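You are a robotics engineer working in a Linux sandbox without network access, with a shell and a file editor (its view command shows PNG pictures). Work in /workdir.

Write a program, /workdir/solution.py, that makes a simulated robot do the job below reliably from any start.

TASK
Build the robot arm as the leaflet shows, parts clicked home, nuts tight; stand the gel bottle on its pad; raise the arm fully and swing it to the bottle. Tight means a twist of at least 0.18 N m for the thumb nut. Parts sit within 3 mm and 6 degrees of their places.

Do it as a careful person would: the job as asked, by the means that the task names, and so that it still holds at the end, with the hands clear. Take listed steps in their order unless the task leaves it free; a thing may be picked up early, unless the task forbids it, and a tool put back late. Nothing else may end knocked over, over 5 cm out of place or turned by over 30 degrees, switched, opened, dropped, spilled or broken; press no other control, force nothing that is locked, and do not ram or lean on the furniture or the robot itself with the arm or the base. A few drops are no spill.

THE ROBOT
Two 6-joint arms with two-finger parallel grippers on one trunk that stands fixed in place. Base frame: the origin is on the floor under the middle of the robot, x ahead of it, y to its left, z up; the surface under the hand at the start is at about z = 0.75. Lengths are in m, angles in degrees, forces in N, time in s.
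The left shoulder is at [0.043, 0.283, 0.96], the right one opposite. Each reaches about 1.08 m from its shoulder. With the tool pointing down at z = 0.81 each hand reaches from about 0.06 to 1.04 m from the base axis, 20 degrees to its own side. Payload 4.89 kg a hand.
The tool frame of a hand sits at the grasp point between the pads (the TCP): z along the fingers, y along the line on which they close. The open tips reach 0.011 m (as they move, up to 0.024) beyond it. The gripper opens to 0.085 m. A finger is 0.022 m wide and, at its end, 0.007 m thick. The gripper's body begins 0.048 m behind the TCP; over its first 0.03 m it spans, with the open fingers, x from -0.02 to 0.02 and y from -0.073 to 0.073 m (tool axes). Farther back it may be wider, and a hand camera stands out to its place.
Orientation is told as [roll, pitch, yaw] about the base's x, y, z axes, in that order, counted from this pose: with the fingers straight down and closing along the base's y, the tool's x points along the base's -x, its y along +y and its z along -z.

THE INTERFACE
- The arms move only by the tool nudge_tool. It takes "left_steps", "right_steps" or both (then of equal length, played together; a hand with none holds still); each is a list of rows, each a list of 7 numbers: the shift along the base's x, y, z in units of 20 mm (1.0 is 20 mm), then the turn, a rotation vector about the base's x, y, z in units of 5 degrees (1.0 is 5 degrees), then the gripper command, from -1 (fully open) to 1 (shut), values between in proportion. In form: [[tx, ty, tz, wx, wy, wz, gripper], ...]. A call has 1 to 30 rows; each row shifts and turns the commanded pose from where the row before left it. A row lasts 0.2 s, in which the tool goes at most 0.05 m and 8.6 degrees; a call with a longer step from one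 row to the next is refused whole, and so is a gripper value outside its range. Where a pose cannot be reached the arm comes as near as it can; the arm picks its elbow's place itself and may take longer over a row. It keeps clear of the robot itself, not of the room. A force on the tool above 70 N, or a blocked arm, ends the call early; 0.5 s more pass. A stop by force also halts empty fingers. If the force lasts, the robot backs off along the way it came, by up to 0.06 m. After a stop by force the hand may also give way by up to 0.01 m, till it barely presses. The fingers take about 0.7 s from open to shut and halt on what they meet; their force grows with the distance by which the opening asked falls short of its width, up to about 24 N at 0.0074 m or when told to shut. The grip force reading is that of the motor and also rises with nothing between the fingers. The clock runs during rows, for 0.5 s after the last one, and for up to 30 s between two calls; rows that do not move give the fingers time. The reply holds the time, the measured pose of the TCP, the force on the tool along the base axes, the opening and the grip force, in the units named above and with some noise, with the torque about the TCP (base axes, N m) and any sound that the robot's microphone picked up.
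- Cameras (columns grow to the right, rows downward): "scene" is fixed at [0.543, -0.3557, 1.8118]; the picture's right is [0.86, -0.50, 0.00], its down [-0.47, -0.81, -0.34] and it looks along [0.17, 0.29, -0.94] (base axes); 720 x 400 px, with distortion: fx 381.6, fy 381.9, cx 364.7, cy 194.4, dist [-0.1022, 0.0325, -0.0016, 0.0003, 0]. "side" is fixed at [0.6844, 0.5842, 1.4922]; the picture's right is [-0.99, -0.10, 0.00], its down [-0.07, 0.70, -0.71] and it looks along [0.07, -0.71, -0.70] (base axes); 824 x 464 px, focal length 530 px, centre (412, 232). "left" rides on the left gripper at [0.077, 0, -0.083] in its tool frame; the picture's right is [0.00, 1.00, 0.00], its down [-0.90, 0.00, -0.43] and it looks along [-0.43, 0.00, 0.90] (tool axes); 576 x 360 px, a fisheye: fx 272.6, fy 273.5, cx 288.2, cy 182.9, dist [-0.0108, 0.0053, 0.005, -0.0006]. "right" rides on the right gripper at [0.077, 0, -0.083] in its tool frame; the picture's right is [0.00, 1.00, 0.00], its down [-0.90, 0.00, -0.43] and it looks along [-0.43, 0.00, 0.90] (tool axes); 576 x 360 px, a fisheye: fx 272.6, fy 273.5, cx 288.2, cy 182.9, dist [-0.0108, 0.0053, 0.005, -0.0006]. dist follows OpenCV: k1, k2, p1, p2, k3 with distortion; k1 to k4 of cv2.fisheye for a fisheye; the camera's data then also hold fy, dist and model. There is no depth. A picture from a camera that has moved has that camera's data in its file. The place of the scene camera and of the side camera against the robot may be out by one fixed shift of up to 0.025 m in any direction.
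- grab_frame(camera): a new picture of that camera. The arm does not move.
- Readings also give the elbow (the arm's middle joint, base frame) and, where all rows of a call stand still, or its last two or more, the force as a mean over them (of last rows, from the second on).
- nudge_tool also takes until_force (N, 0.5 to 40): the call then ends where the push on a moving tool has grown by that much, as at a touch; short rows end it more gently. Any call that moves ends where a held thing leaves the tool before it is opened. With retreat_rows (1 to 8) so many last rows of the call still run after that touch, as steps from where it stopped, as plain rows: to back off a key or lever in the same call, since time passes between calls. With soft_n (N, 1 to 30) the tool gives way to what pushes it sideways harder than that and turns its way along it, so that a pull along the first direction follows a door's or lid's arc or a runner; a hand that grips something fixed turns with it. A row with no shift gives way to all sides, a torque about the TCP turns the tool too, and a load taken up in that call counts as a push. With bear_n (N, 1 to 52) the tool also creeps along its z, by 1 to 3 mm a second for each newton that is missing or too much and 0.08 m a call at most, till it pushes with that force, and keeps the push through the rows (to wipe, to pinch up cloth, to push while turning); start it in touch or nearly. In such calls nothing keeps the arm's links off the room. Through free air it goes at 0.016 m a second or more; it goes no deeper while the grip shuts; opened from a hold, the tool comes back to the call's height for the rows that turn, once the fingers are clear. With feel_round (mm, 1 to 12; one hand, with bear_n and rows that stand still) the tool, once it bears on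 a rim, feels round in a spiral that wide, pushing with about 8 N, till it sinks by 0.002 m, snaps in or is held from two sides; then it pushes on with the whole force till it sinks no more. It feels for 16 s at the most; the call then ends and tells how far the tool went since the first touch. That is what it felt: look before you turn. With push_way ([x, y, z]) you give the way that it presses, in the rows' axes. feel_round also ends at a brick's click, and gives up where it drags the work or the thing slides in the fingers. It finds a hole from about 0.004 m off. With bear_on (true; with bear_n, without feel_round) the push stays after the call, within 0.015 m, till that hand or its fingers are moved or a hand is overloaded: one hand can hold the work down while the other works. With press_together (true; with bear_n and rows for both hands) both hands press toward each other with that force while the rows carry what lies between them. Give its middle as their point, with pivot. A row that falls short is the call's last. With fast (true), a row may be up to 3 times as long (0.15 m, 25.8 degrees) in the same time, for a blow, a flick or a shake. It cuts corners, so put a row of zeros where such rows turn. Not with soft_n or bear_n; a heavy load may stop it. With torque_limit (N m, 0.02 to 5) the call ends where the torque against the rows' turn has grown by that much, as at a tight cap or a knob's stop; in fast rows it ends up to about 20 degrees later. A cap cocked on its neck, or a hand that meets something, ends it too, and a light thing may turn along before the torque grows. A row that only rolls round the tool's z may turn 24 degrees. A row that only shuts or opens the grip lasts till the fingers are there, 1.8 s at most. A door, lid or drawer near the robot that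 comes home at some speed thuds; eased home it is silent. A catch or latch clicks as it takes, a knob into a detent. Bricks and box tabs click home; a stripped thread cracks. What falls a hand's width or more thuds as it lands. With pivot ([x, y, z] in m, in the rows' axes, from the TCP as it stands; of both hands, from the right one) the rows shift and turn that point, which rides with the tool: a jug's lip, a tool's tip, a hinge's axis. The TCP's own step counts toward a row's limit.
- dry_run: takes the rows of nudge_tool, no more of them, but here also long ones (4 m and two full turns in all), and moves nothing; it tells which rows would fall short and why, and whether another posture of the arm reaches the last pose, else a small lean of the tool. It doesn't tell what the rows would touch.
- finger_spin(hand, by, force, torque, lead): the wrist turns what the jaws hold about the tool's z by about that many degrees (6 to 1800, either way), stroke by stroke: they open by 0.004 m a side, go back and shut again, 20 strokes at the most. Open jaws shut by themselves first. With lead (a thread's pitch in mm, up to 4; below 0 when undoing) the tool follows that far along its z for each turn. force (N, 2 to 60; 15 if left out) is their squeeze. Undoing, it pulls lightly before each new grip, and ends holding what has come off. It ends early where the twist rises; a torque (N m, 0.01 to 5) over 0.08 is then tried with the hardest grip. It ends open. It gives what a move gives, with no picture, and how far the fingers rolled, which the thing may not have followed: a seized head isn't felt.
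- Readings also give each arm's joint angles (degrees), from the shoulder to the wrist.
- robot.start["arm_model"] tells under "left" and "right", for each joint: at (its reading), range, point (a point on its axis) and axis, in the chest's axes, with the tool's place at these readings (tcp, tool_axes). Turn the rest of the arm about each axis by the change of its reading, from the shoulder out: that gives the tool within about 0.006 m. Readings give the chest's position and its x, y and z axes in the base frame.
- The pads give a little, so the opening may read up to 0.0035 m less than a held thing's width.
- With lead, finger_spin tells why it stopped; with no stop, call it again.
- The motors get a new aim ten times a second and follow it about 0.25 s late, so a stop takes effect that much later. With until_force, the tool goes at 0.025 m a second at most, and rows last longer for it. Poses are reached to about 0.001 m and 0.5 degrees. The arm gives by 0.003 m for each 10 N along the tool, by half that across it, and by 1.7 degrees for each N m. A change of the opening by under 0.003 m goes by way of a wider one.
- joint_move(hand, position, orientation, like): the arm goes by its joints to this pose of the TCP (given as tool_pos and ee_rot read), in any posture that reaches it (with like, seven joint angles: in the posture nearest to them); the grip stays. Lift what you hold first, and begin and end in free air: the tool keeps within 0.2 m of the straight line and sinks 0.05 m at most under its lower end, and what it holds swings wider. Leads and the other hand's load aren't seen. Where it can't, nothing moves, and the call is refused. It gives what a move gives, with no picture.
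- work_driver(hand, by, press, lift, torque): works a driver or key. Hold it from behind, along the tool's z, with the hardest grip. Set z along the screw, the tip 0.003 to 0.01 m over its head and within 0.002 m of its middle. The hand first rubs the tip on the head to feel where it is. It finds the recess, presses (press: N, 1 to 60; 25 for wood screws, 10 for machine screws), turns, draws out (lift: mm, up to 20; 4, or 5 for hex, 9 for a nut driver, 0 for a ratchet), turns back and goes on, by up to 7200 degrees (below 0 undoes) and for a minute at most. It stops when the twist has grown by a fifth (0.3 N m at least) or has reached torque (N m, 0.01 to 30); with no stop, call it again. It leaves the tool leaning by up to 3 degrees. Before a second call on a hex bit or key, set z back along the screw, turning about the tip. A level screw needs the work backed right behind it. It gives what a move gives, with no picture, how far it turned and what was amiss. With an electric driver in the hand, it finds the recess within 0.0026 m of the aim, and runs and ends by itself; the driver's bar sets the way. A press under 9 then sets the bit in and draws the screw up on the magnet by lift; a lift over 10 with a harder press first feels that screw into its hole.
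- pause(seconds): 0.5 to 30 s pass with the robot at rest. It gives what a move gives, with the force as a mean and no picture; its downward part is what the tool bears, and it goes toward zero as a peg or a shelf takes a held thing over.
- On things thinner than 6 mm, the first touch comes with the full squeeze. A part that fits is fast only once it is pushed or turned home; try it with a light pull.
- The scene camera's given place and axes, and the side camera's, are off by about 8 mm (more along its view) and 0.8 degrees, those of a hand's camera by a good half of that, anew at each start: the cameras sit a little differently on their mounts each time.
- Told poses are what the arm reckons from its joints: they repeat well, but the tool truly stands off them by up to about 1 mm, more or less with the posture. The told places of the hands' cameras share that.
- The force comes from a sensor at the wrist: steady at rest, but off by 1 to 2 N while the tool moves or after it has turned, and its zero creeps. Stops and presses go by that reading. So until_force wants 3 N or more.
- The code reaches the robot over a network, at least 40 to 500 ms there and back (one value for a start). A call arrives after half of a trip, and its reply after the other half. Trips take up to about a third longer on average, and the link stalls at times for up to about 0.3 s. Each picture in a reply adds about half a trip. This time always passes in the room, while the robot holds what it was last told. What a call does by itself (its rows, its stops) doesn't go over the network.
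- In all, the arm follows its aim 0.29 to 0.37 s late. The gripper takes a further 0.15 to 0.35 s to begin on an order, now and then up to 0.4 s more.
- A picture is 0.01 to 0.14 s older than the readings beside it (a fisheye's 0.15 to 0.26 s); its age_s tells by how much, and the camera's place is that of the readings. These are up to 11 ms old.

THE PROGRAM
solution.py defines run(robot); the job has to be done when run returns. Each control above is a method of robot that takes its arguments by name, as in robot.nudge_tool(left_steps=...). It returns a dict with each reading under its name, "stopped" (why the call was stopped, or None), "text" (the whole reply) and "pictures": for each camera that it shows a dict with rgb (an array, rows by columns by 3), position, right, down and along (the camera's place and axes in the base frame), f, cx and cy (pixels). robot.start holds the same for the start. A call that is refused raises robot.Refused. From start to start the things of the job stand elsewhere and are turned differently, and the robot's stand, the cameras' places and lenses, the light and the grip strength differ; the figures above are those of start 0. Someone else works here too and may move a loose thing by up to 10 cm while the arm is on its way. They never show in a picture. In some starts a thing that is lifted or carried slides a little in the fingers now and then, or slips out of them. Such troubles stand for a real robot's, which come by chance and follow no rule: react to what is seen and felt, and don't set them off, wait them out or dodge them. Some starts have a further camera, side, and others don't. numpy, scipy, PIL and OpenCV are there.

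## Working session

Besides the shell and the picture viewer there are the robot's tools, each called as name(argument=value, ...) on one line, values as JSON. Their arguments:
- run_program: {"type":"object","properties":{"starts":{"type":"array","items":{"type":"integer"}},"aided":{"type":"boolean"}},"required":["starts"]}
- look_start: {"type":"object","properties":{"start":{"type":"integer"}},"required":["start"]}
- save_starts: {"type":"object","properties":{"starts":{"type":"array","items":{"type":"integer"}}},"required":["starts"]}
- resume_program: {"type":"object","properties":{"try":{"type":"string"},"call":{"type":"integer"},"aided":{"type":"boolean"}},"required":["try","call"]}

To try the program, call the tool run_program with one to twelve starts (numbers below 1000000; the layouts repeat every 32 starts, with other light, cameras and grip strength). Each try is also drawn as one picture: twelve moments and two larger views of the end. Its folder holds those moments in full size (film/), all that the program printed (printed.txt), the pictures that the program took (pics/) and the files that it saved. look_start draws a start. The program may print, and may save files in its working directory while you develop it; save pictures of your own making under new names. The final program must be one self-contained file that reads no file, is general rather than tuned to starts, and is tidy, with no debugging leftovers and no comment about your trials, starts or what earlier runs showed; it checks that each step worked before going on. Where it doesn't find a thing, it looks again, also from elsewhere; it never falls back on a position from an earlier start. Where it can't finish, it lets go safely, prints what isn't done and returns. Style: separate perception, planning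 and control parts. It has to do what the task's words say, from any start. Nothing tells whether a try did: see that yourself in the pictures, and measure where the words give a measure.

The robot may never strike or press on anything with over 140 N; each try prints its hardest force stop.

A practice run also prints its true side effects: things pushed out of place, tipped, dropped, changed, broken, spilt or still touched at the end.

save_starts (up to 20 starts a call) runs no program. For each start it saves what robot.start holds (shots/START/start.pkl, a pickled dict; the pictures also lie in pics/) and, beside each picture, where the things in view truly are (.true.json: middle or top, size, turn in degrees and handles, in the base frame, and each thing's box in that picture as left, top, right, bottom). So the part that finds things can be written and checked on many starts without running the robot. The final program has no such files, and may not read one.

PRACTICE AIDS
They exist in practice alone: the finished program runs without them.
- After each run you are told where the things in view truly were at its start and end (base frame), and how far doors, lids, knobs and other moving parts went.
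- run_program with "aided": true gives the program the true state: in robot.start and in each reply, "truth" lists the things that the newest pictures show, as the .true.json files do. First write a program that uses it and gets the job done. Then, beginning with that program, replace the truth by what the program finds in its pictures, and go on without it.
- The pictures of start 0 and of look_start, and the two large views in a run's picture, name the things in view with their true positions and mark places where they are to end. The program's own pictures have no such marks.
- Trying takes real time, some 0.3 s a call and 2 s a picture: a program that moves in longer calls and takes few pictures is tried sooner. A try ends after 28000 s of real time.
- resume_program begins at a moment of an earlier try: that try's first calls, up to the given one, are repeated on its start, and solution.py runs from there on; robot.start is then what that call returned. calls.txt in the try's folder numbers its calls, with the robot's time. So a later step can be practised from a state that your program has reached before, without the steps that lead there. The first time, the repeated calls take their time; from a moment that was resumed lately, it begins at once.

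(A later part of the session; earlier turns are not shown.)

```bash
cd /workdir; cat src/47_world.py src/50_clutter.py src/52_tracking.py src/55_terrain.py
```

```text
# --------------------------------------------------------------------------------------
# Perception: where everything lies
# --------------------------------------------------------------------------------------

@dataclass(eq=False)
class Part:
    kind: Kind
    pose: np.ndarray
    flat: bool = False
    merit: float = 0.0
    seat: np.ndarray = None

    @property
    def seated(self):
        return self.seat is not None

    @property
    def middle(self):
        return apply(self.pose, self.kind.shape.middle)


FOOTING = Shape(PLATE, 3.0, 12.0)
SWIVEL = Shape(TURNTABLE, 2.0, 12.0)
LEVER = Shape(UPPER_ARM, 2.0, 12.0)


def _tiers(base, raised, swung):
    """The poses of the plate, the turntable and the upper arm."""
    return base, base @ swing_pose(swung), base @ arm_pose(raised, swung)


def _tier(seat):
    return int(np.searchsorted([TURNTABLE_TOP, ARM_TOP], seat[2, 3], "right"))


class World:
    """What is believed of the room. Parts with a seat ride on the base."""

    def __init__(self, base, board):
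        self.base, self.board = base, board
        self.front = apply(board, BOARD.corners)[:, 0].min()
        self.raised = self.swung = 0.0
        self.parts = []
        self.clutter = np.full(np.ptp(WORKSPACE, axis=1).astype(int) // 5, TABLE, np.float32)

    def mounted(self):
        """The base's pieces and the parts on it, as shapes with their seats."""
        pieces = [(FOOTING, 0, np.eye(4)), (SWIVEL, 1, np.eye(4)), (LEVER, 2, np.eye(4))]
        return pieces + [(p.kind.shape, _tier(p.seat), p.seat) for p in self.parts if p.seated]

    def landmarks(self):
        """All that stands on the plate, as one shape in the base's frame."""
        tiers = _tiers(np.eye(4), self.raised, self.swung)
        solids = [s.moved(tiers[tier] @ seat) for shape, tier, seat in self.mounted()
                  for s in shape.solids]
        return Shape(solids[1:], 4.0, 9.0)

    def place(self, seat):
        return _tiers(self.base, self.raised, self.swung)[_tier(seat)] @ seat

    def move(self, base, raised, swung):
        self.base, self.raised, self.swung = base, raised, swung
        for part in self.parts:
            if part.seated:
                part.pose = self.place(part.seat)

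    def add(self, part):
        """Takes in a part, and strikes out the clutter where it has been found to lie."""
        self.parts.append(part)
        cells = np.indices(self.clutter.shape).reshape(2, -1).T * 5 + np.array(WORKSPACE)[:, 0]
        points = apply(inv(part.pose), np.c_[cells, np.full(len(cells), part.middle[2])])
        self.clutter[part.kind.shape.distance(points).reshape(self.clutter.shape) < 18] = TABLE

    def vacancies(self, kind):
        taken = [p.seat[:3, 3] for p in self.parts if p.seated]
        return [s for s in kind.seats if not any(np.allclose(s[:3, 3], at) for at in taken)]

    def things(self, but=()):
        """Shapes with their poses."""
        pieces = zip((FOOTING, SWIVEL, LEVER), _tiers(self.base, self.raised, self.swung))
        return [*pieces, *((p.kind.shape, p.pose) for p in self.parts if p not in but)]

    def screens(self, but=()):
        return [(shape, T, 0.0) for shape, T in self.things(but)]

    def level(self, points):
        """The height of the table, the board or the base plate under these points."""
        points = np.atleast_2d(points)
        heights = np.full(len(points), TABLE)
        for solid, T in ((BOARD.solids[0], self.board), (PLATE[0], self.base)):
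            over = np.all(np.abs(apply(inv(T), points)[:, :2]) < solid.outline.max(0), 1)
            heights[over] = T[2, 3] + solid.high
        return heights


@dataclass
class Sighting:
    pose: np.ndarray
    flat: bool
    weight: float
    merit: float


def merit_of(fit, matcher):
    """How well edges and paints bear a fit out: about 0.8 for the real thing."""
    return fit.support + 0.2 * min(matcher.agreement(fit.pose)[0], 1.2)


class Search:
    """The search for the pose of one loose part in a few pictures."""

    def __init__(self, kind, evidences, world, but=()):
        self.kind, self.world = kind, world
        self.matcher = Matcher(kind.shape, evidences)
        self.views, self.screens = [e.view for e in evidences], world.screens(but)

    def levelled(self, T):
        """The nearest pose in which the part lies flat on the ground."""
        T, shape = self.kind.levelled(self.kind.unrolled(T)), self.kind.shape
        ground = self.world.level(apply(T, shape.middle))[0]
        return shift(0, 0, ground - apply(T, shape.corners)[:, 2].min()) @ T

    def lies_flat(self, T):
        corners = self.kind.shape.corners
        return np.abs(apply(self.levelled(T), corners) - apply(T, corners))[:, 2].max() < 1.8

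    def fit(self, T, flat, reach=3.0):
        shape = self.kind.shape
        freedom = [3, 3, 0.6, 0.1, 0.1, 8] if flat else [3, 3, 3, 8, 8, 8]
        fit = fit_edges(shape, self.levelled(T) if flat else T, self.views, freedom, reach,
                        self.screens)
        weight = (fit.weight + 0.02 * self.matcher.paint_scores([fit.pose])[0]
                  + np.sqrt(fit.wanted) * (0.5 * flat - self._oddness(fit.pose)))
        return Sighting(self.kind.unrolled(fit.pose), flat, weight, merit_of(fit, self.matcher))

    def fits(self, T, reach=3.0):
        """The sightings that come of T if the part lies flat and if it leans on something."""
        return [self.fit(T, flat, reach) for flat in (True, False)]

    def _oddness(self, T):
        """More than naught for a pose that floats, is sunk into the ground or is upside down."""
        points = apply(T, self.kind.shape.patches[:, :3])
        gap = min(BOARD.distance(apply(inv(self.world.board), points)).min(),
                  (points[:, 2] - self.world.level(points)).min())
        return np.clip(0.25 * (abs(gap - 0.5) - 2), 0, 1.8) + 0.4 * (T[2, 2] < -0.7)

    def _leanings(self, T, leans):
        """T turned about its middle to all headings, and leaning every way by these angles."""
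        middle = shift(apply(T, self.kind.shape.middle))
        poses = [T @ turn(axis, a, self.kind.shape.middle) for axis in (X, Y, Z) for a in leans
                 if abs(T[2, :3] @ axis) < 0.7]
        turns = middle @ twists(np.outer(np.arange(0, 360, 10), np.eye(6)[5])) @ inv(middle)
        return (turns[:, None] @ np.array([T] * 3 + poses)).reshape(-1, 4, 4)

    def near(self, place, least=0.3):
        """The sightings near the place, for each way of lying whose paints agree so well."""
        matcher, shape = self.matcher, self.kind.shape
        ground = self.world.level(place)[0]
        sightings = []
        for down in self.kind.downs:
            T = self.kind.rest(down)
            perch = place[2] - apply(T, shape.solids[0].corners)[:, 2].mean()
            T = shift(0, 0, perch if perch > ground + 20 else ground) @ T
            poses = matcher.placings(T, place, shape.solids[0].corners, 15)
            T = matcher.evolve(poses, matcher.paint_scores, 5, 4, keep=8, brood=6)
            if matcher.agreement(T)[0] > least:
                poses = self._leanings(T, (-45, -30, -15, 15, 30, 45))
                sightings += self.fits(matcher.evolve(poses, matcher.scores, 2.5, 8))
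                poses = self._leanings(self.levelled(T), ())
                sightings.append(self.fit(matcher.evolve(poses, matcher.scores, 2, 5, True), True))
        return sightings

    def best(self, sightings, turns):
        """The best of the sightings and of what comes of turning it about its body's middle."""
        best = max(sightings, key=lambda s: s.weight)
        T, body = best.pose, self.kind.solids[0].corners.mean(0) * Z
        for axis, degrees in turns if best.merit > 0.35 else ():
            best = max(best, *self.fits(T @ turn(axis, degrees, body)), key=lambda s: s.weight)
        return best


FLIPS = [(axis, 180) for axis in (X, Y, Z)]
TUMBLES = [(axis, a) for axis in (X, Y, Z) for a in (-90, -25, 25, 90)]


def candidates(kind, evidences, world, region, count, highest):
    """Parts of this kind as they may lie in the region."""
    spot = kind.shape.solids[0]
    heights = TABLE + spot.corners[:, 2].mean() + np.arange(2, highest, 10)
    for place in blobs(spot.paint, evidences, region, heights, 6, count):
        search = Search(kind, best_for(evidences, place, 4), world)
        sightings = search.views and search.near(place)
        if sightings:
            best = search.best(sightings, FLIPS)
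            yield Part(kind, best.pose, best.flat, best.merit)


def overlap(a, b):
    """Whether two parts claim the same room."""
    inside = b.kind.shape.distance(apply(inv(b.pose) @ a.pose, a.kind.shape.patches[:, :3])) < 2
    return inside.mean() > 0.25


def find_parts(kinds, views, world, region=WORKSPACE, highest=25):
    """Adds to the world what it can find of these kinds; returns the kinds still missing."""
    missing = list(kinds)
    evidences = [Evidence(v, world.things()) for v in views]
    for count, least in ((3, 0.72), (8, 0.66), (16, 0.6)):
        found = [part for kind in dict.fromkeys(missing)
                 for part in candidates(kind, evidences, world, region, count, highest)]
        for part in sorted(found, key=lambda p: -p.merit * p.kind.shape.radius ** 0.1):
            if (part.merit > least and part.kind in missing
                    and not any(overlap(part, p) or overlap(p, part) for p in world.parts)):
                missing.remove(part.kind)
                world.add(part)
                for evidence in evidences:
                    evidence.account_for(part.kind.shape, part.pose)
    return missing


def find_clutter(views, world):
    """How high unknown things may stand on each cell of a 5 mm grid over the workspace.

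    A place is free if the views look through it onto the bare table or onto known things.
    """
    xs, ys = (np.arange(low + 2.5, high, 5, dtype=np.float32) for low, high in WORKSPACE)
    grid = np.dstack(np.meshgrid(xs, ys, indexing="ij"))
    maps = []
    for view in views:
        evidence = Evidence(view)
        redness, warmth = (evidence.colour - PAINTS["wood"][0][1]).transpose(2, 0, 1)[1:]
        bare = (np.abs(redness - 0.02) < 0.13) & (np.abs(warmth - 0.1) < 0.23)
        for shape, T in world.things() + [(BOARD, world.board)]:
            bare |= view.silhouette(shape.solids, T, 3)
        maps.append(np.dstack([bare & evidence.open, evidence.open]).astype(np.float32))
    heights = np.zeros(grid.shape[:2], np.float32)
    standing = grid[..., 0] > world.front + 30
    for height in (8, 16, 25, 35, 45, 55, 65, 80, 100, 125, 150, 190):
        points = np.dstack([grid, np.full_like(heights, TABLE + height)])
        free, seen = sum(sample(m, v.project(points)) for m, v in zip(maps, views)).transpose(2, 0, 1)
        standing &= free < np.maximum(0.8, 0.2 * seen)
        heights[standing] = height + 5
    return ndimage.grey_closing(ndimage.grey_opening(heights, 2), 5) + TABLE


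# --------------------------------------------------------------------------------------
# Perception: close looks at things whose places are roughly known
# --------------------------------------------------------------------------------------

def examine(part, views, world):
    """Finds out how a loose part lies. False if it isn't where it was."""
    evidences = [Evidence(v, world.things([part]), part) for v in views]
    search = Search(part.kind, evidences, world, [part])
    body = apply(part.pose, part.kind.solids[0].corners.mean(0))
    best = search.best(search.fits(part.pose, 6) + search.near(body, -0.7), FLIPS + TUMBLES)
    best = search.best([best, *search.fits(best.pose)], FLIPS)
    if not best.flat and search.lies_flat(best.pose):
        best = search.fit(best.pose, True)
    part.merit = best.merit
    if best.merit < 0.4:
        return False
    part.pose, part.flat = best.pose, best.flat
    return True


def correction(part, view, world):
    """The small move that brings the part's believed pose to the one seen, or None."""
    doubt = [2, 2, 0.3, 0.1, 0.1, 3] if part.flat else [2, 2, 0.7, 1.5, 1.5, 3]
    fit = fit_edges(part.kind.shape, part.pose, [view], doubt, 7, world.screens([part]))
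    matcher = Matcher(part.kind.shape, [Evidence(view, world.things([part]), part)])
    there = merit_of(fit, matcher) > 0.25 and np.linalg.norm(fit.values[:3]) < 5
    return fit.pose @ inv(part.pose) if there else None


def fit_held(part, view, world):
    """A part's pose between the pads, as it was taken or has clearly slid since; or None."""
    shape, screens = part.kind.shape, world.screens([part])
    matcher = Matcher(shape, [Evidence(view, world.things([part]), part)])

    def fit(T, doubt):
        return fit_edges(shape, T, [view], doubt, 6, screens, view.tool)

    def worth(fit):
        return fit.weight + 0.02 * matcher.paint_scores([fit.pose])[0]

    unmoved = fit(part.pose, [1.5, 0.6, 0.8, 0.2, 1.2 if part.flat else 3, 0.2])
    poses = view.tool @ _slides(shape, inv(view.tool) @ part.pose)
    likeliest = poses[np.argsort(-matcher.scores(poses))[:12]]
    slid = max((fit(T, [4, 0.6, 4, 0.2, 8, 0.2]) for T in likeliest), key=worth)
    DEBUG.update(u=unmoved,s=slid,wu=worth(unmoved),ws=worth(slid),au=matcher.agreement(unmoved.pose),as_=matcher.agreement(slid.pose))
    best = slid if worth(slid) > worth(unmoved) + 0.3 * unmoved.wanted + 4 else unmoved
    return best.pose if merit_of(best, matcher) > 0.1 else None

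DEBUG={}
def _slides(shape, held):
    """The poses in the tool's frame to which a part can slide and turn without leaving the pads."""
    steps = [(x, 0, z, 0, pitch, 0) for x, z, pitch in
             itertools.product(range(-24, 25, 3), range(-9, 49, 3), range(-72, 73, 8))]
    poses = shift(0, 0, 18) @ twists(np.array(steps, float)) @ shift(0, 0, -18) @ held
    x, _, z = np.moveaxis(carried(poses, shape.patches[::2, :3]), -1, 0)
    return poses[np.sum((np.abs(x) < 11) & (np.abs(z - 5) < 19), 1) > 1]


def vanished(world, views):
    """The movable parts whose places lie in plain view and show none of their paints."""
    evidences = [Evidence(v) for v in views]
    gone = []
    for part in (p for p in world.parts if not p.seated or p.kind is BOTTLE):
        points = apply(part.pose, part.kind.shape.patches[::3, :3]) + Z
        plain = [e for e in evidences if np.linalg.norm(e.view.eye - part.middle) < 400
                 and e.view.sees(points, world.screens([part])).mean() > 0.9]
        if plain and Matcher(part.kind.shape, plain).agreement(part.pose)[0] < -1.2:
            gone.append(part)
    return gone


def track_base(world, views, play=(1.0, 1.0), reach=6):
    """Follows small moves of the base and its joints. False if it isn't where it was."""
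    shapes, tiers, seats = zip(*world.mounted())

    def state(values):
        return world.base @ twist(values[:6]), world.raised + values[6], world.swung + values[7]

    def poses_for(values):
        poses = _tiers(*state(values))
        return [poses[tier] @ seat for tier, seat in zip(tiers, seats)]

    screens = [(p.kind.shape, p.pose, 1.0) for p in world.parts if not p.seated]
    fit = adjust(shapes, poses_for, [2, 2, 0.5, 0.02, 0.02, 0.7, *play], views, reach, screens)
    if fit.support < 0.3:
        return False
    world.move(*state(fit.values))
    return True


def read_joints(world, views):
    """Finds how far the arm is raised and swung, wherever it stands."""
    solids = [s.moved(seat) for shape, tier, seat in world.mounted() if tier == 2
              for s in shape.solids]
    matcher = Matcher(Shape(solids, 4.0, 6.0), [Evidence(v) for v in views])
    angles = list(itertools.product(np.arange(0, RAISED + 1, 1.25), np.arange(-3, SWUNG + 2, 1.5)))
    scores = matcher.paint_scores([world.base @ arm_pose(*a) for a in angles])
    world.move(world.base, *angles[np.argmax(scores)])
    return track_base(world, views, (3, 3), 8) and track_base(world, views, (2, 2), 4)


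def sight_seat(kind, seat, view, world):
    """Where the seat is, judged by the part that it lies on, if it lies on one."""
    for host in world.parts:
        if host.seated and host.kind is kind.host:
            fit = fit_edges(host.kind.shape, host.pose, [view], [0.6, 0.6, 0.2, 0.05, 0.05, 0.5], 3,
                            world.screens([host]))
            return fit.pose @ inv(host.seat) @ seat
    return world.place(seat)


def misfit(part, views, world):
    """How far a part's corners stand off their places, at most; infinite if it isn't there."""
    shape = part.kind.shape
    doubt = [0.7, 0.7, 4, 2, 2, 1]
    fits = [fit_edges(shape, part.pose, views, doubt, 4, world.screens([part]), part.pose,
                      (0, 0, height, 0, 0, 0)) for height in (0, 3.5, 7)]
    fit = max(fits, key=lambda f: f.weight - 0.3 * f.values[2])
    if fit.support < 0.3:
        return np.inf
    return np.abs(apply(inv(part.pose) @ fit.pose, shape.corners) - shape.corners).max()


# --------------------------------------------------------------------------------------
# Planning: what is in the way
# --------------------------------------------------------------------------------------

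class Terrain:
    """The heights of the room on a 1 mm grid: known things tightly and widely, and clutter."""

    ORIGIN = np.array([WORKSPACE[0][0], WORKSPACE[1][0]], np.float32)

    def __init__(self, world, but=()):
        self.clutter = np.kron(world.clutter, np.ones((5, 5), np.float32))
        self.tight = np.full(self.clutter.shape, TABLE + 0.8, np.float32)
        for shape, T in world.things(but) + [(BOARD, world.board)]:
            for solid in shape.solids:
                self._stamp(solid, T)
        self.wide = cv2.dilate(self.tight, cv2.getStructuringElement(cv2.MORPH_ELLIPSE, (11, 11)))
        self.everything = cv2.dilate(np.maximum(self.wide, self.clutter), np.ones((13, 13)))

    def _stamp(self, solid, T, grown=0.8):
        corners = apply(T, solid.corners)[:, :2] - self.ORIGIN
        low = np.clip(corners.min(0) - 2, 0, self.tight.shape).astype(int)
        high = np.clip(corners.max(0) + 3, 0, self.tight.shape).astype(int)
        normals = solid.planes[:, :3] @ T[:3, :3].T
        offsets = solid.planes[:, 3] + normals @ (T[:3, 3] - [*self.ORIGIN, 0]) + grown
        x, y = np.ogrid[low[0]:high[0], low[1]:high[1]]
        top, bottom = np.inf, -np.inf
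        for (nx, ny, nz), offset in zip(normals, offsets):
            z = (offset - nx * x - ny * y) / (nz if abs(nz) > 1e-5 else 1e-5)
            top, bottom = (top, np.maximum(bottom, z)) if nz < -1e-5 else (np.minimum(top, z), bottom)
        window = self.tight[low[0]:high[0], low[1]:high[1]]
        window[:] = np.maximum(window, np.where(top >= bottom, top, 0))

    def under(self, heights, points):
        cells = np.rint(points[..., :2] - self.ORIGIN).astype(int)
        return heights[np.clip(cells[..., 0], 0, heights.shape[0] - 1),
                       np.clip(cells[..., 1], 0, heights.shape[1] - 1)]

    def clearance(self, heights, points):
        """How far the lowest of each row of points is above these heights."""
        return (points[..., 2] - self.under(heights, points)).min(-1)


def carried(poses, points):
    """The points under each of the poses."""
    poses = np.asarray(poses, np.float32)
    return np.float32(points) @ poses[..., :3, :3].swapaxes(-1, -2) + poses[..., None, :3, 3]
```

```bash
cd /workdir; cat src/60_arm.py src/62_grasps.py src/65_routes.py
```

```text
# --------------------------------------------------------------------------------------
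# Planning: what an arm reaches
# --------------------------------------------------------------------------------------

DOWN = pose(np.diag([-1.0, 1.0, -1.0]))


class Arm:
    """The geometry of one arm in its elbow-up posture."""

    UPPER, LOWER, WRIST, TOOL, OFFSET = 425.0, 392.0, 100.0, 242.0, 134.0
    ROLL_LIMIT, OVERREACH = 168.0, 350.0

    def __init__(self, start, side):
        self.side = side
        self.sign = 1 if side == "left" else -1
        chest = np.array(start["chest position"]) * 1000
        self.shoulder = chest + np.array(start["arm_model"][side]["point"][0]) * 1000
        self.rest = shift(430, self.sign * 560, 1120) @ DOWN

    def _wrist(self, at, z):
        """The arm's stretch, its sideways axis, the wrist's axis and its first joint's place."""
        centre = at - self.TOOL * z - self.shoulder
        radius = np.maximum(np.hypot(centre[..., 0], centre[..., 1]), self.OFFSET + 1)
        bearing = (np.arctan2(centre[..., 1], centre[..., 0])
                   + self.sign * np.arcsin(self.OFFSET / radius))
        ahead = np.stack([np.cos(bearing), np.sin(bearing), 0 * bearing], -1)
        across = np.cross(Z, ahead)
        axis = unit(np.cross(z, across))
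        joint = centre - self.WRIST * axis
        return np.hypot(dot(joint, ahead), joint[..., 2]), across, axis, joint + self.shoulder

    def roll(self, T):
        y, z = T[..., :3, 1], T[..., :3, 2]
        axis = self._wrist(T[..., :3, 3], z)[2]
        return np.degrees(np.arctan2(dot(y, axis), dot(y, np.cross(axis, z))))

    def tool_pose(self, at, z, roll):
        axis = self._wrist(at, z)[2]
        y = np.cos(np.radians(roll)) * np.cross(axis, z) + np.sin(np.radians(roll)) * axis
        return pose(np.array([np.cross(y, z), y, z]).T, at)

    def slack(self, T):
        """By how many mm the arm could stretch further; negative where it can't take the pose."""
        at, z = T[..., :3, 3], T[..., :3, 2]
        stretch, across, _, joint = self._wrist(at, z)
        awkward = ((np.abs(self.roll(T)) > self.ROLL_LIMIT) | (np.abs(dot(z, across)) > 0.9)
                   | (stretch < 260) | (joint[..., 2] < TABLE + 120)
                   | (self.sign * at[..., 1] < -self.OVERREACH))
        return np.where(awkward, -1000.0, self.UPPER + self.LOWER - 2 - stretch)

    def wrist_points(self, T):
        """Points on the undersides of the wrist's three housings."""
        at, z = T[..., :3, 3], T[..., :3, 2]
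        _, across, _, joint = self._wrist(at, z)
        centres = [at - self.TOOL * z, at - (self.TOOL + 40) * z, joint, joint - 30 * self.sign * across,
                   joint + 80 * self.sign * across, joint + 150 * self.sign * across]
        ring = np.array([[0, 0, -50], [38, 0, -30], [-38, 0, -30], [0, 38, -30], [0, -38, -30]])
        return np.concatenate([c[..., None, :] + ring for c in centres], -2)

    def drawn_in(self, T, slack=12.0):
        """The pose, moved toward the shoulder till the arm has that much slack."""
        at, z, roll = T[:3, 3].copy(), T[:3, 2], self.roll(T)
        for _ in range(4):
            excess = self._wrist(at, z)[0] - (self.UPPER + self.LOWER - 2 - slack)
            if excess > 0:
                at[:2] -= unit((at - self.TOOL * z - self.shoulder)[:2]) * excess * 1.05
        return self.tool_pose(at, z, roll)

    def path(self, A, B, step, step_angle=8.0):
        """Poses from A to B in even steps; the last joint turns the way that its range allows."""
        first, last = self.roll(A), self.roll(B)
        count = int(np.ceil(max(np.linalg.norm(B[:3, 3] - A[:3, 3]) / step, 1)))
        while True:
            poses = [self.tool_pose(A[:3, 3] + s * (B[:3, 3] - A[:3, 3]),
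                                    unit(A[:3, 2] + s * (B[:3, 2] - A[:3, 2])),
                                    first + s * (last - first))
                     for s in np.arange(1, count + 1) / count]
            widest = max(np.linalg.norm(rotvec(Q @ inv(P))) for P, Q in zip([A] + poses, poses))
            if widest <= step_angle:
                return poses
            count = int(count * widest / step_angle) + 1

    def look_pose(self, target, distance, bearing, slant):
        """The tool's pose that shows the target a little above the fingers in the picture."""
        aim = turn(Z, bearing) @ turn(Y, -slant)
        eye = np.asarray(target, float) + distance * aim[:3, 2]
        camera = shift(eye) @ aim @ turn(Y, -9) @ pose(np.array([Y, X, -Z]).T)
        return camera @ inv(HAND_CAMERA)


# --------------------------------------------------------------------------------------
# Planning: grasps, and the ways of a part from where it lies to its seat
# --------------------------------------------------------------------------------------

PLAY = 7.0


class Grasps:
    """All ways to take a kind of part: the tool's pose in its frame, the width and a cost."""

    def __init__(self, kind):
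        self.kind = kind
        rows = [row for middle, size, axes in kind.holds for axis in axes
                for row in self._around(np.array(middle), np.array(size), "xyz".index(axis))
                if self._clear(*row[:2])]
        self.poses, self.widths, self.costs = (np.array(column) for column in zip(*rows))

    def _around(self, middle, size, axis):
        kind, width = self.kind, size[axis]
        y, u, v = np.roll(np.eye(3), -axis, 0)
        face = np.mgrid[-0.475:0.48:0.05, -0.475:0.48:0.05].reshape(2, -1).T @ [u * size, v * size]
        extra = abs(middle[0] - kind.shape.middle[0]) / 100 + (width > 45) / 2
        extra += 4 * (kind is BOTTLE and axis == 0)
        for a in np.radians([*range(0, 360, 15), *((177, 183) if kind is NUT else ())]):
            z = np.cos(a) * u + np.sin(a) * v
            x = np.cross(y, z)
            bites = np.unique(np.minimum([12, 7.5, 4.5, 2, -0.5, -2], np.abs(z) @ size / 2 - 2))
            if kind is CELL and axis == 1 or kind is NUT and abs(z[2]) < 0.9:
                bites = bites[bites >= 2]
            asides = (0, -6, 6) if np.abs(x) @ size < 25 else (0,)
            for bite, aside, side in itertools.product(bites, asides, (1, -1)):
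                on_pad = (np.abs(face @ x - aside) < 11) & (face @ z < bite)
                area = on_pad.mean() * (u @ size) * (v @ size)
                at = middle + aside * x + (bite - tip_reach(width - 2)) * z
                if area > (25 if width > 60 else 60):
                    yield (pose(np.array([side * x, side * y, z]).T, at), width,
                           90 / area + abs(aside) / 20 + extra)

    def _clear(self, G, width):
        """Whether the open hand keeps off the part, and the part off the hand."""
        part, hand = self.kind.shape, gripper_shape(width + PLAY)
        surface = np.vstack([part.corners, part.patches[:, :3]])
        return (part.distance(apply(G, np.vstack(hand_points(width + PLAY)))).min() > 2
                and hand.distance(apply(inv(G), surface)).min() > 2)


grasps_of = functools.lru_cache(None)(Grasps)


def way_out(T):
    """The direction in which open fingers leave a part: as upright as their pads allow."""
    y = T[..., :3, 1]
    return unit(Z - y * y[..., 2:])


def grasp_costs(kind, P, arms, terrain, rough=False):
    """What each grasp of the part at the pose P costs for each arm; infinite where it can't be.

    A rough reckoning knows of nothing in the way but the ground, and so never says too much.
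    """
    grasps = grasps_of(kind)
    costs = np.full((len(arms), len(grasps.poses)), np.inf, np.float32)
    up = P[2, :3] @ grasps.poses[:, :3, :3]
    index = np.flatnonzero((up[:, 2] < -0.2) & (np.abs(up[:, 1]) < 0.58))
    tools, widths = P @ grasps.poses[index], grasps.widths[index]
    shared = grasps.costs[index] + 1.6 * np.arccos(np.minimum(-up[index, 2], 1)) + 5 * up[index, 1] ** 2
    ground = apply(P, kind.shape.corners)[:, 2].min()
    for width in np.unique(widths):
        these = widths == width
        if rough:
            lowest = (tools[these, 2, :3] @ _outermost(width).T).min(1) + tools[these, 2, 3]
            shared[these] += np.where(lowest > ground + 1, 0, np.inf)
        else:
            shared[these] += _crowding(tools[these], width, terrain)
    tools, index, shared = (a[np.isfinite(shared)] for a in (tools, index, shared))
    for row, arm in zip(costs, arms):
        slack = np.minimum(arm.slack(tools), arm.slack(shift(0, 0, 40) @ tools) + 8)
        cost = shared + 0.08 * np.maximum(25 - slack, 0) + (np.abs(arm.roll(tools)) / 160) ** 6
        cost += np.maximum(-arm.sign * tools[:, 1, 3], 0) / 600
        if not rough:
            slack[terrain.clearance(terrain.wide, arm.wrist_points(tools)) < 12] = -1
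        row[index] = np.where(slack > 1, cost, np.inf)
    return costs.ravel()


@functools.lru_cache(None)
def _outermost(width):
    points = np.vstack([*hand_points(width + PLAY), gripper_shape(width - 2).corners[:24]])
    return points[np.unique(np.argmax(SIGHTS @ points.T, 1))]


def _crowding(tools, width, terrain):
    """The cost of what stands near the hand at these poses."""
    ends, rest = (carried(tools, points) for points in hand_points(width + PLAY))
    shut = carried(tools, gripper_shape(width - 2).corners[:24])
    backed = ends + 15 * np.float32(way_out(tools))[:, None]
    tight = np.min([terrain.clearance(terrain.tight, p) for p in (ends, shut, backed)], 0)
    fingers, body = (terrain.clearance(terrain.wide, p) for p in (ends, rest))
    unknown = np.minimum(*(terrain.clearance(terrain.clutter, p) for p in (ends, rest)))
    cost = (np.clip(-fingers, 0, 4) / 4 + np.clip(1.5 - tight, 0, 1.5) / 3
            + np.clip(10 - body, 0, 10) / 6 + np.clip(-unknown / 3, 0, 12))
    return np.where((tight > 0.2) & (body > 1.5), cost, np.inf)


def free_spots(world, terrain, count=12):
    """Places with level, bare ground around them, the roomiest first."""
    ground = np.maximum(terrain.tight, terrain.clutter)[::4, ::4]
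    cells = np.indices(ground.shape).reshape(2, -1).T * 4 + terrain.ORIGIN
    points = np.c_[cells, np.zeros(len(cells))]
    level = world.level(points).reshape(ground.shape)
    off_board = np.abs(points[:, :2] - world.board[:2, 3]) - [170, 440]
    bare = (ground < level + 1.5) & (ndimage.minimum_filter(level, 3) == level)
    bare &= level < TABLE + BOARD_TOP + 5
    bare &= ((points[:, 0] > world.front) & (off_board.max(1) < 0)).reshape(ground.shape)
    room = ndimage.distance_transform_edt(bare).ravel() * 4
    spots = []
    while len(spots) < count and room.max() > 24:
        spots.append(np.r_[cells[np.argmax(room)], level.ravel()[np.argmax(room)]])
        room[np.linalg.norm(cells - spots[-1][:2], axis=1) < 70] = 0
    return spots


def _resting_cost(kind, P, terrain):
    """The cost of setting a part down at P, where its ground should be level and free."""
    corners = apply(P, kind.shape.corners)
    ground = corners[:, 2].min()
    points = apply(P, kind.shape.patches[:, :3])
    around = np.vstack([points + [x, y, 0] for x, y in ((8, 8), (8, -8), (-8, 8), (-8, -8))])
    heights = np.maximum(*(terrain.under(h, around) for h in (terrain.tight, terrain.clutter)))
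    if np.abs(heights - ground - 0.8).max() > 1.5:
        return np.inf
    tall = np.ptp(corners[:, 2]) / (kind.shape.high - kind.shape.low).min()
    return 0.3 * tall + 1.5 * np.mean(terrain.under(terrain.everything, around) > ground + 12)


@dataclass
class Transfer:
    """One carry: a part that has the pose start is taken at start @ grasp and brought to goal."""
    arm: Arm
    start: np.ndarray
    grasp: np.ndarray
    width: float
    goal: np.ndarray
    seat: np.ndarray
    cost: float


def plan_transfer(part, seats, world, arms, shunned=()):
    """The first carry of the cheapest way to one of the seats, by way of free spots if need be.

    seats: poses in the base's frame. shunned: poses of the tool that have failed before.
    """
    kind, terrain, grasps = part.kind, Terrain(world, [part]), grasps_of(part.kind)
    seats = [seat @ S for seat in seats for S in kind.symmetries]
    goals = [world.place(seat) for seat in seats]
    places = np.array([_seating_costs(kind, P, arms, terrain) for P in goals])
    plans = []
    for share in (0, 0.5, 1):
        righted = blend(part.pose, kind.levelled(part.pose), share)
        righted[:3, 3] += part.middle - apply(righted, kind.shape.middle)
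        starts = [righted @ S for S in kind.symmetries]
        picks = np.array([grasp_costs(kind, P, arms, terrain) for P in starts]) + 8 * share
        for (row, P), T in itertools.product(zip(picks, starts), shunned):
            row += np.tile(np.abs((P @ grasps.poses - T)[:, :3, 1:3]).max((1, 2)) < 0.3, len(arms)) * 3
        pick = picks.min(0)
        steady = part.flat or share == 0 and kind.shape.radius > 30 and kind is not SHOULDER
        direct = pick + places.min(0) + (0 if part.flat else 1 if steady else 30)
        k, cost = np.argmin(direct), direct.min()
        goal, seat = goals[np.argmin(places[:, k])], seats[np.argmin(places[:, k])]
        if cost > 9 and np.isfinite(pick.min()):
            detour = _detour(kind, pick, places.min(0), world, arms, terrain)
            if detour[0] < cost:
                (cost, k, goal), seat = detour, None
        arm, g = divmod(k, len(grasps.poses))
        plans.append(Transfer(arms[arm], starts[np.argmin(picks[:, k])], grasps.poses[g],
                              grasps.widths[g], goal, seat, cost))
        if part.flat or cost < 16:
            break
    best = min(plans, key=lambda plan: plan.cost)
    return best if np.isfinite(best.cost) else None


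def _seating_costs(kind, P, arms, terrain):
    """As grasp_costs, but a part is pressed home with the tool upright or leaning but little."""
    grasps = grasps_of(kind)
    lean = np.degrees(np.arccos(np.clip(-grasps.poses[:, 2, 2], -1, 1)))
    lever = np.linalg.norm((grasps.poses @ [0, 0, 18, 1])[:, :2] - kind.holds[0][0][:2], axis=1)
    extra = (lean / 35) ** 2 + (lever / 15) ** 2
    if kind is NUT:
        extra = np.where(lean + lever < 5, 3 * lean, np.inf)
    extra[(lean > 50) | (grasps.widths > 60)] = np.inf
    return grasp_costs(kind, P, arms, terrain) + np.tile(extra, len(arms))


def _detour(kind, pick, place, world, arms, terrain):
    """The cost, the first grasp and the first stop of the best way with stops on free spots."""
    stops = [shift(spot) @ turn(Z, a) @ kind.rest(down) for spot in free_spots(world, terrain)
             for down in kind.downs for a in range(0, 360, 30)]
    stays = np.array([_resting_cost(kind, P, terrain) + 3 for P in stops])
    stops, stays = [P for P, c in zip(stops, stays) if np.isfinite(c)], stays[np.isfinite(stays)]
    if not stops:
        return np.inf, None, None
    costs = np.array([grasp_costs(kind, P, arms, terrain, rough=True) for P in stops])
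    checked = set()
    while True:
        onward, values = [place], []
        for _ in range(3):
            values.append((costs + onward[-1]).min(1) + stays)
            onward.append((costs + values[-1][:, None]).min(0))
        totals = pick + np.array(onward[1:])
        count, first = np.unravel_index(np.argmin(totals), totals.shape)
        if not np.isfinite(totals.min()):
            return np.inf, None, None
        chain, k = [], first
        for left in range(count, -1, -1):
            chain.append(np.argmin(costs[:, k] + values[left]))
            k = np.argmin(costs[chain[-1]] + onward[left])
        if checked.issuperset(chain):
            return totals.min(), first, stops[chain[0]]
        for n in set(chain) - checked:
            costs[n] = grasp_costs(kind, stops[n], arms, terrain)
        checked.update(chain)


# --------------------------------------------------------------------------------------
# Planning: ways through the air, and places to look from
# --------------------------------------------------------------------------------------

def hand_hull(gap):
    return np.vstack(hand_points(min(85, 5 * round(gap / 5 + 0.5))))


def headroom(arm, poses, hull, terrain):
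    """How far the hand, with these points in its frame, and the wrist are above everything."""
    poses = np.asarray(poses)
    return np.minimum(terrain.clearance(terrain.everything, carried(poses, hull)),
                      terrain.clearance(terrain.everything, arm.wrist_points(poses)))


def lifted(T, height):
    return shift(0, 0, height) @ T


def hover_over(arm, T, hull, terrain):
    """The pose on the way out from the grasp T at which the hand is above everything."""
    poses = np.array([shift(way_out(T) * distance) @ T for distance in range(20, 160, 5)])
    clear = headroom(arm, poses, hull, terrain) > 5
    return arm.drawn_in(poses[np.argmax(clear) if clear.any() else -1], 0)


def route(arm, A, B, hull, terrain, margin):
    """Waypoints from A to B: up, across at a height that clears everything, and down."""
    level = max(A[2, 3], B[2, 3])
    ends = [lifted(T, level - T[2, 3]) for T in (A, B)]
    lowest = headroom(arm, ends[:1] + arm.path(*ends, 10), hull, terrain).min()
    return [arm.drawn_in(lifted(T, max(margin - lowest, 0)), 0) for T in ends] + [B]


def widest_opening(T, width, terrain, most):
    """The widest opening, up to so much more than the width, that the fingers have room for."""
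    for play in (20, 16, 13, 10):
        opening = min(width + play, 85)
        ends, rest = (carried(T, points) for points in hand_points(opening))
        if play <= most and min(terrain.clearance(terrain.wide, rest),
                                *(terrain.clearance(terrain.tight, ends + aside * T[:3, 1])
                                  for aside in (-1.5, 0, 1.5))) > 0:
            return opening
    return width + PLAY


def viewpoints(arm, shape, T, screens, terrain, now, distance):
    """Up to two poses of the tool that show the posed shape well and from different sides."""
    target = apply(T, shape.middle)
    points = apply(T, shape.patches[::3, :3])
    options = []
    for bearing, slant in itertools.product(range(0, 360, 30), (15, 32, 46)):
        ways = np.array([arm.look_pose(target, distance + more, bearing, slant)
                         for more in (0, 20, 45, 75, 110, 160)])
        fine = (arm.slack(ways) > 8) & (headroom(arm, ways, hand_hull(85), terrain) > 15)
        if not fine.any():
            continue
        tool = ways[np.argmax(fine)]
        eye = (tool @ HAND_CAMERA)[:3, 3]
        hidden = np.zeros(len(points), bool)
        for screen, S, _ in screens:
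            if np.linalg.norm(apply(S, screen.middle) - target) < screen.radius + shape.radius + 90:
                hidden |= screen.hides(apply(inv(S), points), apply(inv(S), eye), -1)
        sight = unit(eye - target)
        broadside = np.linalg.norm(np.cross(sight, Z)) ** 2 - (sight @ T[:3, 0]) ** 2
        worth = (0.5 * broadside - 1.5 * hidden.mean() - np.linalg.norm(eye - target) / 200
                 - abs(slant - 35) / 150 - abs(arm.roll(tool)) / 1000)
        options.append((worth, sight, tool))
    if len(options) < 2:
        return [tool for _, _, tool in options]
    first = max(options, key=lambda o: o[0])
    second = max(options, key=lambda o: o[0] + min(angle(o[1], first[1]), 65) / 50)
    return sorted((first[2], second[2]), key=lambda tool: abs(arm.roll(tool) - arm.roll(now)))


def plan_arm_move(arms, world, raised, swung):
    """The arm and the grasp, in the upper arm's frame, to bring the kit's arm to these angles."""
    holds = [(-18, 56)] + [(40, 66)] * (not world.vacancies(NUT))
    grasps = np.array([shift(x, LINE, z + 4) @ turn(Y, pitch) @ shift(0, 0, tip_reach(28) - 4)
                       @ turn(Z, flip) @ DOWN for (x, z), pitch, flip
                       in itertools.product(holds, range(-30, 31, 6), (0, 180))])
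    costs = np.tile(np.abs(grasps[:, 0, 2]) * 2 - grasps[:, 0, 3] / 60, (len(arms), 1))
    now = world.raised, world.swung
    for angles in (raised, swung), (raised, now[1]), now:
        world.move(world.base, *angles)
        terrain, tools = Terrain(world), world.base @ arm_pose(*angles) @ grasps
        costs += np.minimum(_crowding(tools, 32, terrain), 100) / 3
        for row, arm in zip(costs, arms):
            slack = np.minimum(arm.slack(tools), arm.slack(shift(0, 0, 30) @ tools) + 5)
            row += 0.05 * np.maximum(30 - slack, 0) + 3 * np.maximum(3 - slack, 0)
            row += (np.abs(arm.roll(tools)) / 160) ** 6
    arm, grasp = np.unravel_index(np.argmin(costs), costs.shape)
    return arms[arm], grasps[grasp]
```

```bash
cd /workdir; cat src/70_control.py src/75_rig.py
```

```text
# --------------------------------------------------------------------------------------
# Control: the hands
# --------------------------------------------------------------------------------------

class Setback(Exception):
    """A step didn't work out; it may be tried again."""


class Hand:
    """One hand: its latest readings, what it holds, and the calls that move it.

    The pose is kept in step with the hand's camera, and moves count from the last aim.
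    The load is a part that lay at the pose origin and has the pose held in the tool's frame.
    """

    def __init__(self, robot, side):
        self.robot, self.side = robot, side
        self.arm = Arm(robot.start, side)
        self.camera = Camera()
        self.opening = 85.0
        self.sounds = ""
        self.bias = np.zeros(3)
        self.load = self.held = self.origin = self.dropped = None
        self.read(robot.start)

    def read(self, reply, aim=None):
        def value(name):
            return np.array(reply[f"{self.side}_{name}"], float)

        rot = Rotation.from_euler("xyz", value("ee_rot"), degrees=True).as_matrix()
        self.arrive(pose(rot, value("tool_pos") * 1000 + self.bias) @ DOWN)
        self.gap = float(value("finger_gap")) * 1000
        self.force = value("ft_force")
        self.stopped = reply["stopped"] or ""
        self.sounds += " ".join(line for line in reply["text"].splitlines() if "heard" in line)
        if aim is not None and not self.stopped and "out of reach" not in reply["text"]:
            self.aim = aim

    def arrive(self, T):
        self.pose = self.aim = T
        if self.load:
            self.load.pose = T @ self.held

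    def rows(self, poses):
        return [[*((B[:3, 3] - A[:3, 3]) / 20), *(rotvec(B @ inv(A)) / 5), 1 - 2 * self.opening / 85]
                for A, B in zip([self.aim, *poses], poses)]

    def follow(self, poses, rest=0, **options):
        """Goes through the poses, one a row. False if the robot ended the move early."""
        poses = poses + [poses[-1] if poses else self.aim] * rest
        for first in range(0, len(poses), 30):
            some = poses[first:first + 30]
            rows = np.array(self.rows(some)).tolist()
            self.read(self.robot.nudge_tool(**{f"{self.side}_steps": rows}, **options),
                      None if "bear_n" in options else some[-1])
            if self.load and ("left the tool" in self.stopped or self.gap < 3):
                self.load, self.dropped = None, self.load
                raise Setback(f"the {self.dropped.kind.name} slipped out of the fingers")
            if self.stopped:
                return False
        return True

    def way(self, goals, step):
        poses = [self.aim]
        for goal in goals:
            poses += self.arm.path(poses[-1], goal, step)
        return poses[1:]

    def move(self, *goals, step=30.0, rest=2):
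        """A move through free air."""
        if not self.follow(self.way(goals, step), rest):
            raise Setback(self.stopped)

    def feel(self, *goals, force, step=4.0):
        """A slow move that ends at a touch. True if it touched."""
        return not self.follow(self.way(goals, step), 2, until_force=force)

    def press(self, force, way, **options):
        return self.follow([], 4, bear_n=force, push_way=[float(v) for v in way], **options)

    def grip(self, opening):
        self.opening = opening
        self.follow([], 3)

    def spin(self, degrees, torque):
        """Turns a nut clockwise, stroke by stroke. True if the twist rose to that torque."""
        self.load = None
        self.read(self.robot.finger_spin(hand=self.side, by=degrees, force=15, torque=torque,
                                         lead=THREAD_PITCH))
        self.opening = self.gap
        return "torque" in self.stopped

    def look(self):
        picture = self.robot.grab_frame(camera=self.side)["pictures"][self.side]
        view = View(picture, self.camera, self.gap)
        self.bias = self.bias + (view.tool - self.pose)[:3, 3]
        self.arrive(view.tool)
        return view

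    def hull(self):
        """Points on the hand and on what it holds, in the tool's frame."""
        points = hand_hull(max(self.gap, self.opening))
        if self.load:
            points = np.vstack([points, apply(self.held, self.load.kind.shape.patches[:, :3])])
        return points


def move_together(hands, goals):
    ways = [hand.way([goal], 40) for hand, goal in zip(hands, goals)]
    count = max(len(way) for way in ways) + 2
    rows = [np.array(h.rows(way + way[-1:] * (count - len(way)))) for h, way in zip(hands, ways)]
    for first in range(0, count, 30):
        reply = hands[0].robot.nudge_tool(**{f"{hand.side}_steps": r[first:first + 30].tolist()
                                             for hand, r in zip(hands, rows)})
        for hand in hands:
            hand.read(reply)


# --------------------------------------------------------------------------------------
# Control: going about the room and looking at it
# --------------------------------------------------------------------------------------

# Places from which both hands look down on the table: x, the left hand's y, the right hand's y.
STATIONS = [(550, 50, -480), (550, 280, -200), (740, 280, -200), (880, 280, -250),
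            (860, 80, -480), (720, 50, -480)]
FURTHER_STATIONS = [(640, 380, -100), (820, 380, -100), (820, -100, -600), (640, -100, -600)]


class Rig:
    """The two hands, of which one works at a time, and what they have seen of the room."""

    def __init__(self, robot):
        self.hands = [Hand(robot, side) for side in ("left", "right")]
        self.arms = [hand.arm for hand in self.hands]
        self.world = None
        self.astray, self.base_astray = [], False
        self.heights = itertools.cycle((1000, 1060, 985, 1030))

    def travel(self, hand, goal, margin=20):
        terrain = Terrain(self.world, [hand.load])
        hand.move(*route(hand.arm, hand.pose, goal, hand.hull(), terrain, margin))

    def park(self, hand):
        if np.linalg.norm((hand.pose - hand.arm.rest)[:3, 3]) > 20:
            hand.move(hand.arm.drawn_in(lifted(hand.pose, max(1000 - hand.pose[2, 3], 0)), 0),
                      hand.arm.rest, step=40, rest=0)

    def engage(self, arm):
        """The hand of this arm, with the other one out of its way."""
        hand, other = sorted(self.hands, key=lambda h: h.arm is not arm)
        self.park(other)
        return hand

    def sweep(self, stations, height):
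        views = []
        for x, *ys in stations:
            move_together(self.hands, [arm.drawn_in(shift(x, y, height) @ DOWN)
                                       for arm, y in zip(self.arms, ys)])
            views += [hand.look() for hand in self.hands]
        return views

    def survey(self):
        """Finds the base, fits the cameras' mounts to it, and finds the board and the parts."""
        for hand in self.hands:
            hand.camera = Camera()
        views = self.sweep(STATIONS, next(self.heights))
        for hand in self.hands:
            balance(hand.camera, [v for v in views if v.camera is hand.camera])
        base = find_base(views)
        if base is None:
            base = find_base(views + self.overview())
        if base is None:
            raise Setback("the base isn't to be seen")
        overview, fits = list(views), []
        for arm in self.arms:
            hand = self.engage(arm)
            target = apply(base, BASE.middle) + [0, 40 * arm.sign, 0]
            for bearing, slant in ((80, 25), (0, 40), (-85, 35)):
                hand.move(arm.drawn_in(arm.look_pose(target, 240, bearing, slant)))
                views.append(hand.look())
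            fits.append(calibrate(hand.camera, [v for v in views if v.camera is hand.camera], base))
        if min(fit.support for fit in fits) < 0.4:
            raise Setback("the base doesn't look as it should")
        base = blend(fits[0].pose, fits[1].pose, 0.5)
        world = World(base, find_board(overview, base))
        find_parts(LEAFLET, views, world)
        world.clutter = find_clutter(views, world)
        self.world = world

    def look_at(self, hand, shape, T, but=(), distance=150):
        """Two close views of the posed shape."""
        hand.opening = 85.0
        views = []
        for tool in viewpoints(hand.arm, shape, T, self.world.screens(but), Terrain(self.world),
                               hand.pose, distance):
            self.travel(hand, tool)
            views.append(hand.look())
        return views

    def nearer_hand(self, place):
        return self.engage(self.arms[int(place[1] < 0)])

    def follow_base(self, views, tracker=track_base):
        if not tracker(self.world, views):
            self.base_astray = True
            raise Setback("the base isn't where it was")

    def lose(self, part):
        self.world.parts.remove(part)
        self.astray.append(part)

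    def check_parts(self, views):
        for part in vanished(self.world, views):
            self.lose(part)
        if self.astray:
            raise Setback(f"the {self.astray[0].kind.name} isn't where it was")

    def catch_up(self):
        """Looks for whatever has gone astray."""
        if self.base_astray:
            self.seek_base()
        while self.astray:
            part = self.astray.pop()
            if not self.seek_near(part.kind, part.middle):
                self.seek(part.kind)

    def overview(self):
        """Views of the whole workspace, from another height each time."""
        for hand in self.hands:
            self.park(hand)
            hand.opening = 85.0
        return self.sweep(STATIONS + FURTHER_STATIONS, next(self.heights))

    def seek_base(self):
        world, views = self.world, self.overview()
        base = find_base(views, world.landmarks())
        if base is not None:
            world.move(base, world.raised, world.swung)
            track_base(world, views, (3, 3), 8)
        self.follow_base(views, read_joints)
        self.base_astray = False

    def seek(self, kind):
        return not find_parts([kind], self.overview(), self.world, WORKSPACE, 105)

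    def seek_near(self, kind, place):
        hand, views = self.nearer_hand(place), []
        hand.opening = 85.0
        for bearing, slant in ((0, 8), (100, 25), (-100, 25), (10, 35)):
            tool = hand.arm.look_pose([*place[:2], TABLE + 20], 280, bearing, slant)
            self.travel(hand, hand.arm.drawn_in(tool))
            views.append(hand.look())
        track_base(self.world, views)
        region = [(at - 150, at + 150) for at in place[:2]]
        return not find_parts([kind], views, self.world, region, 105)
```

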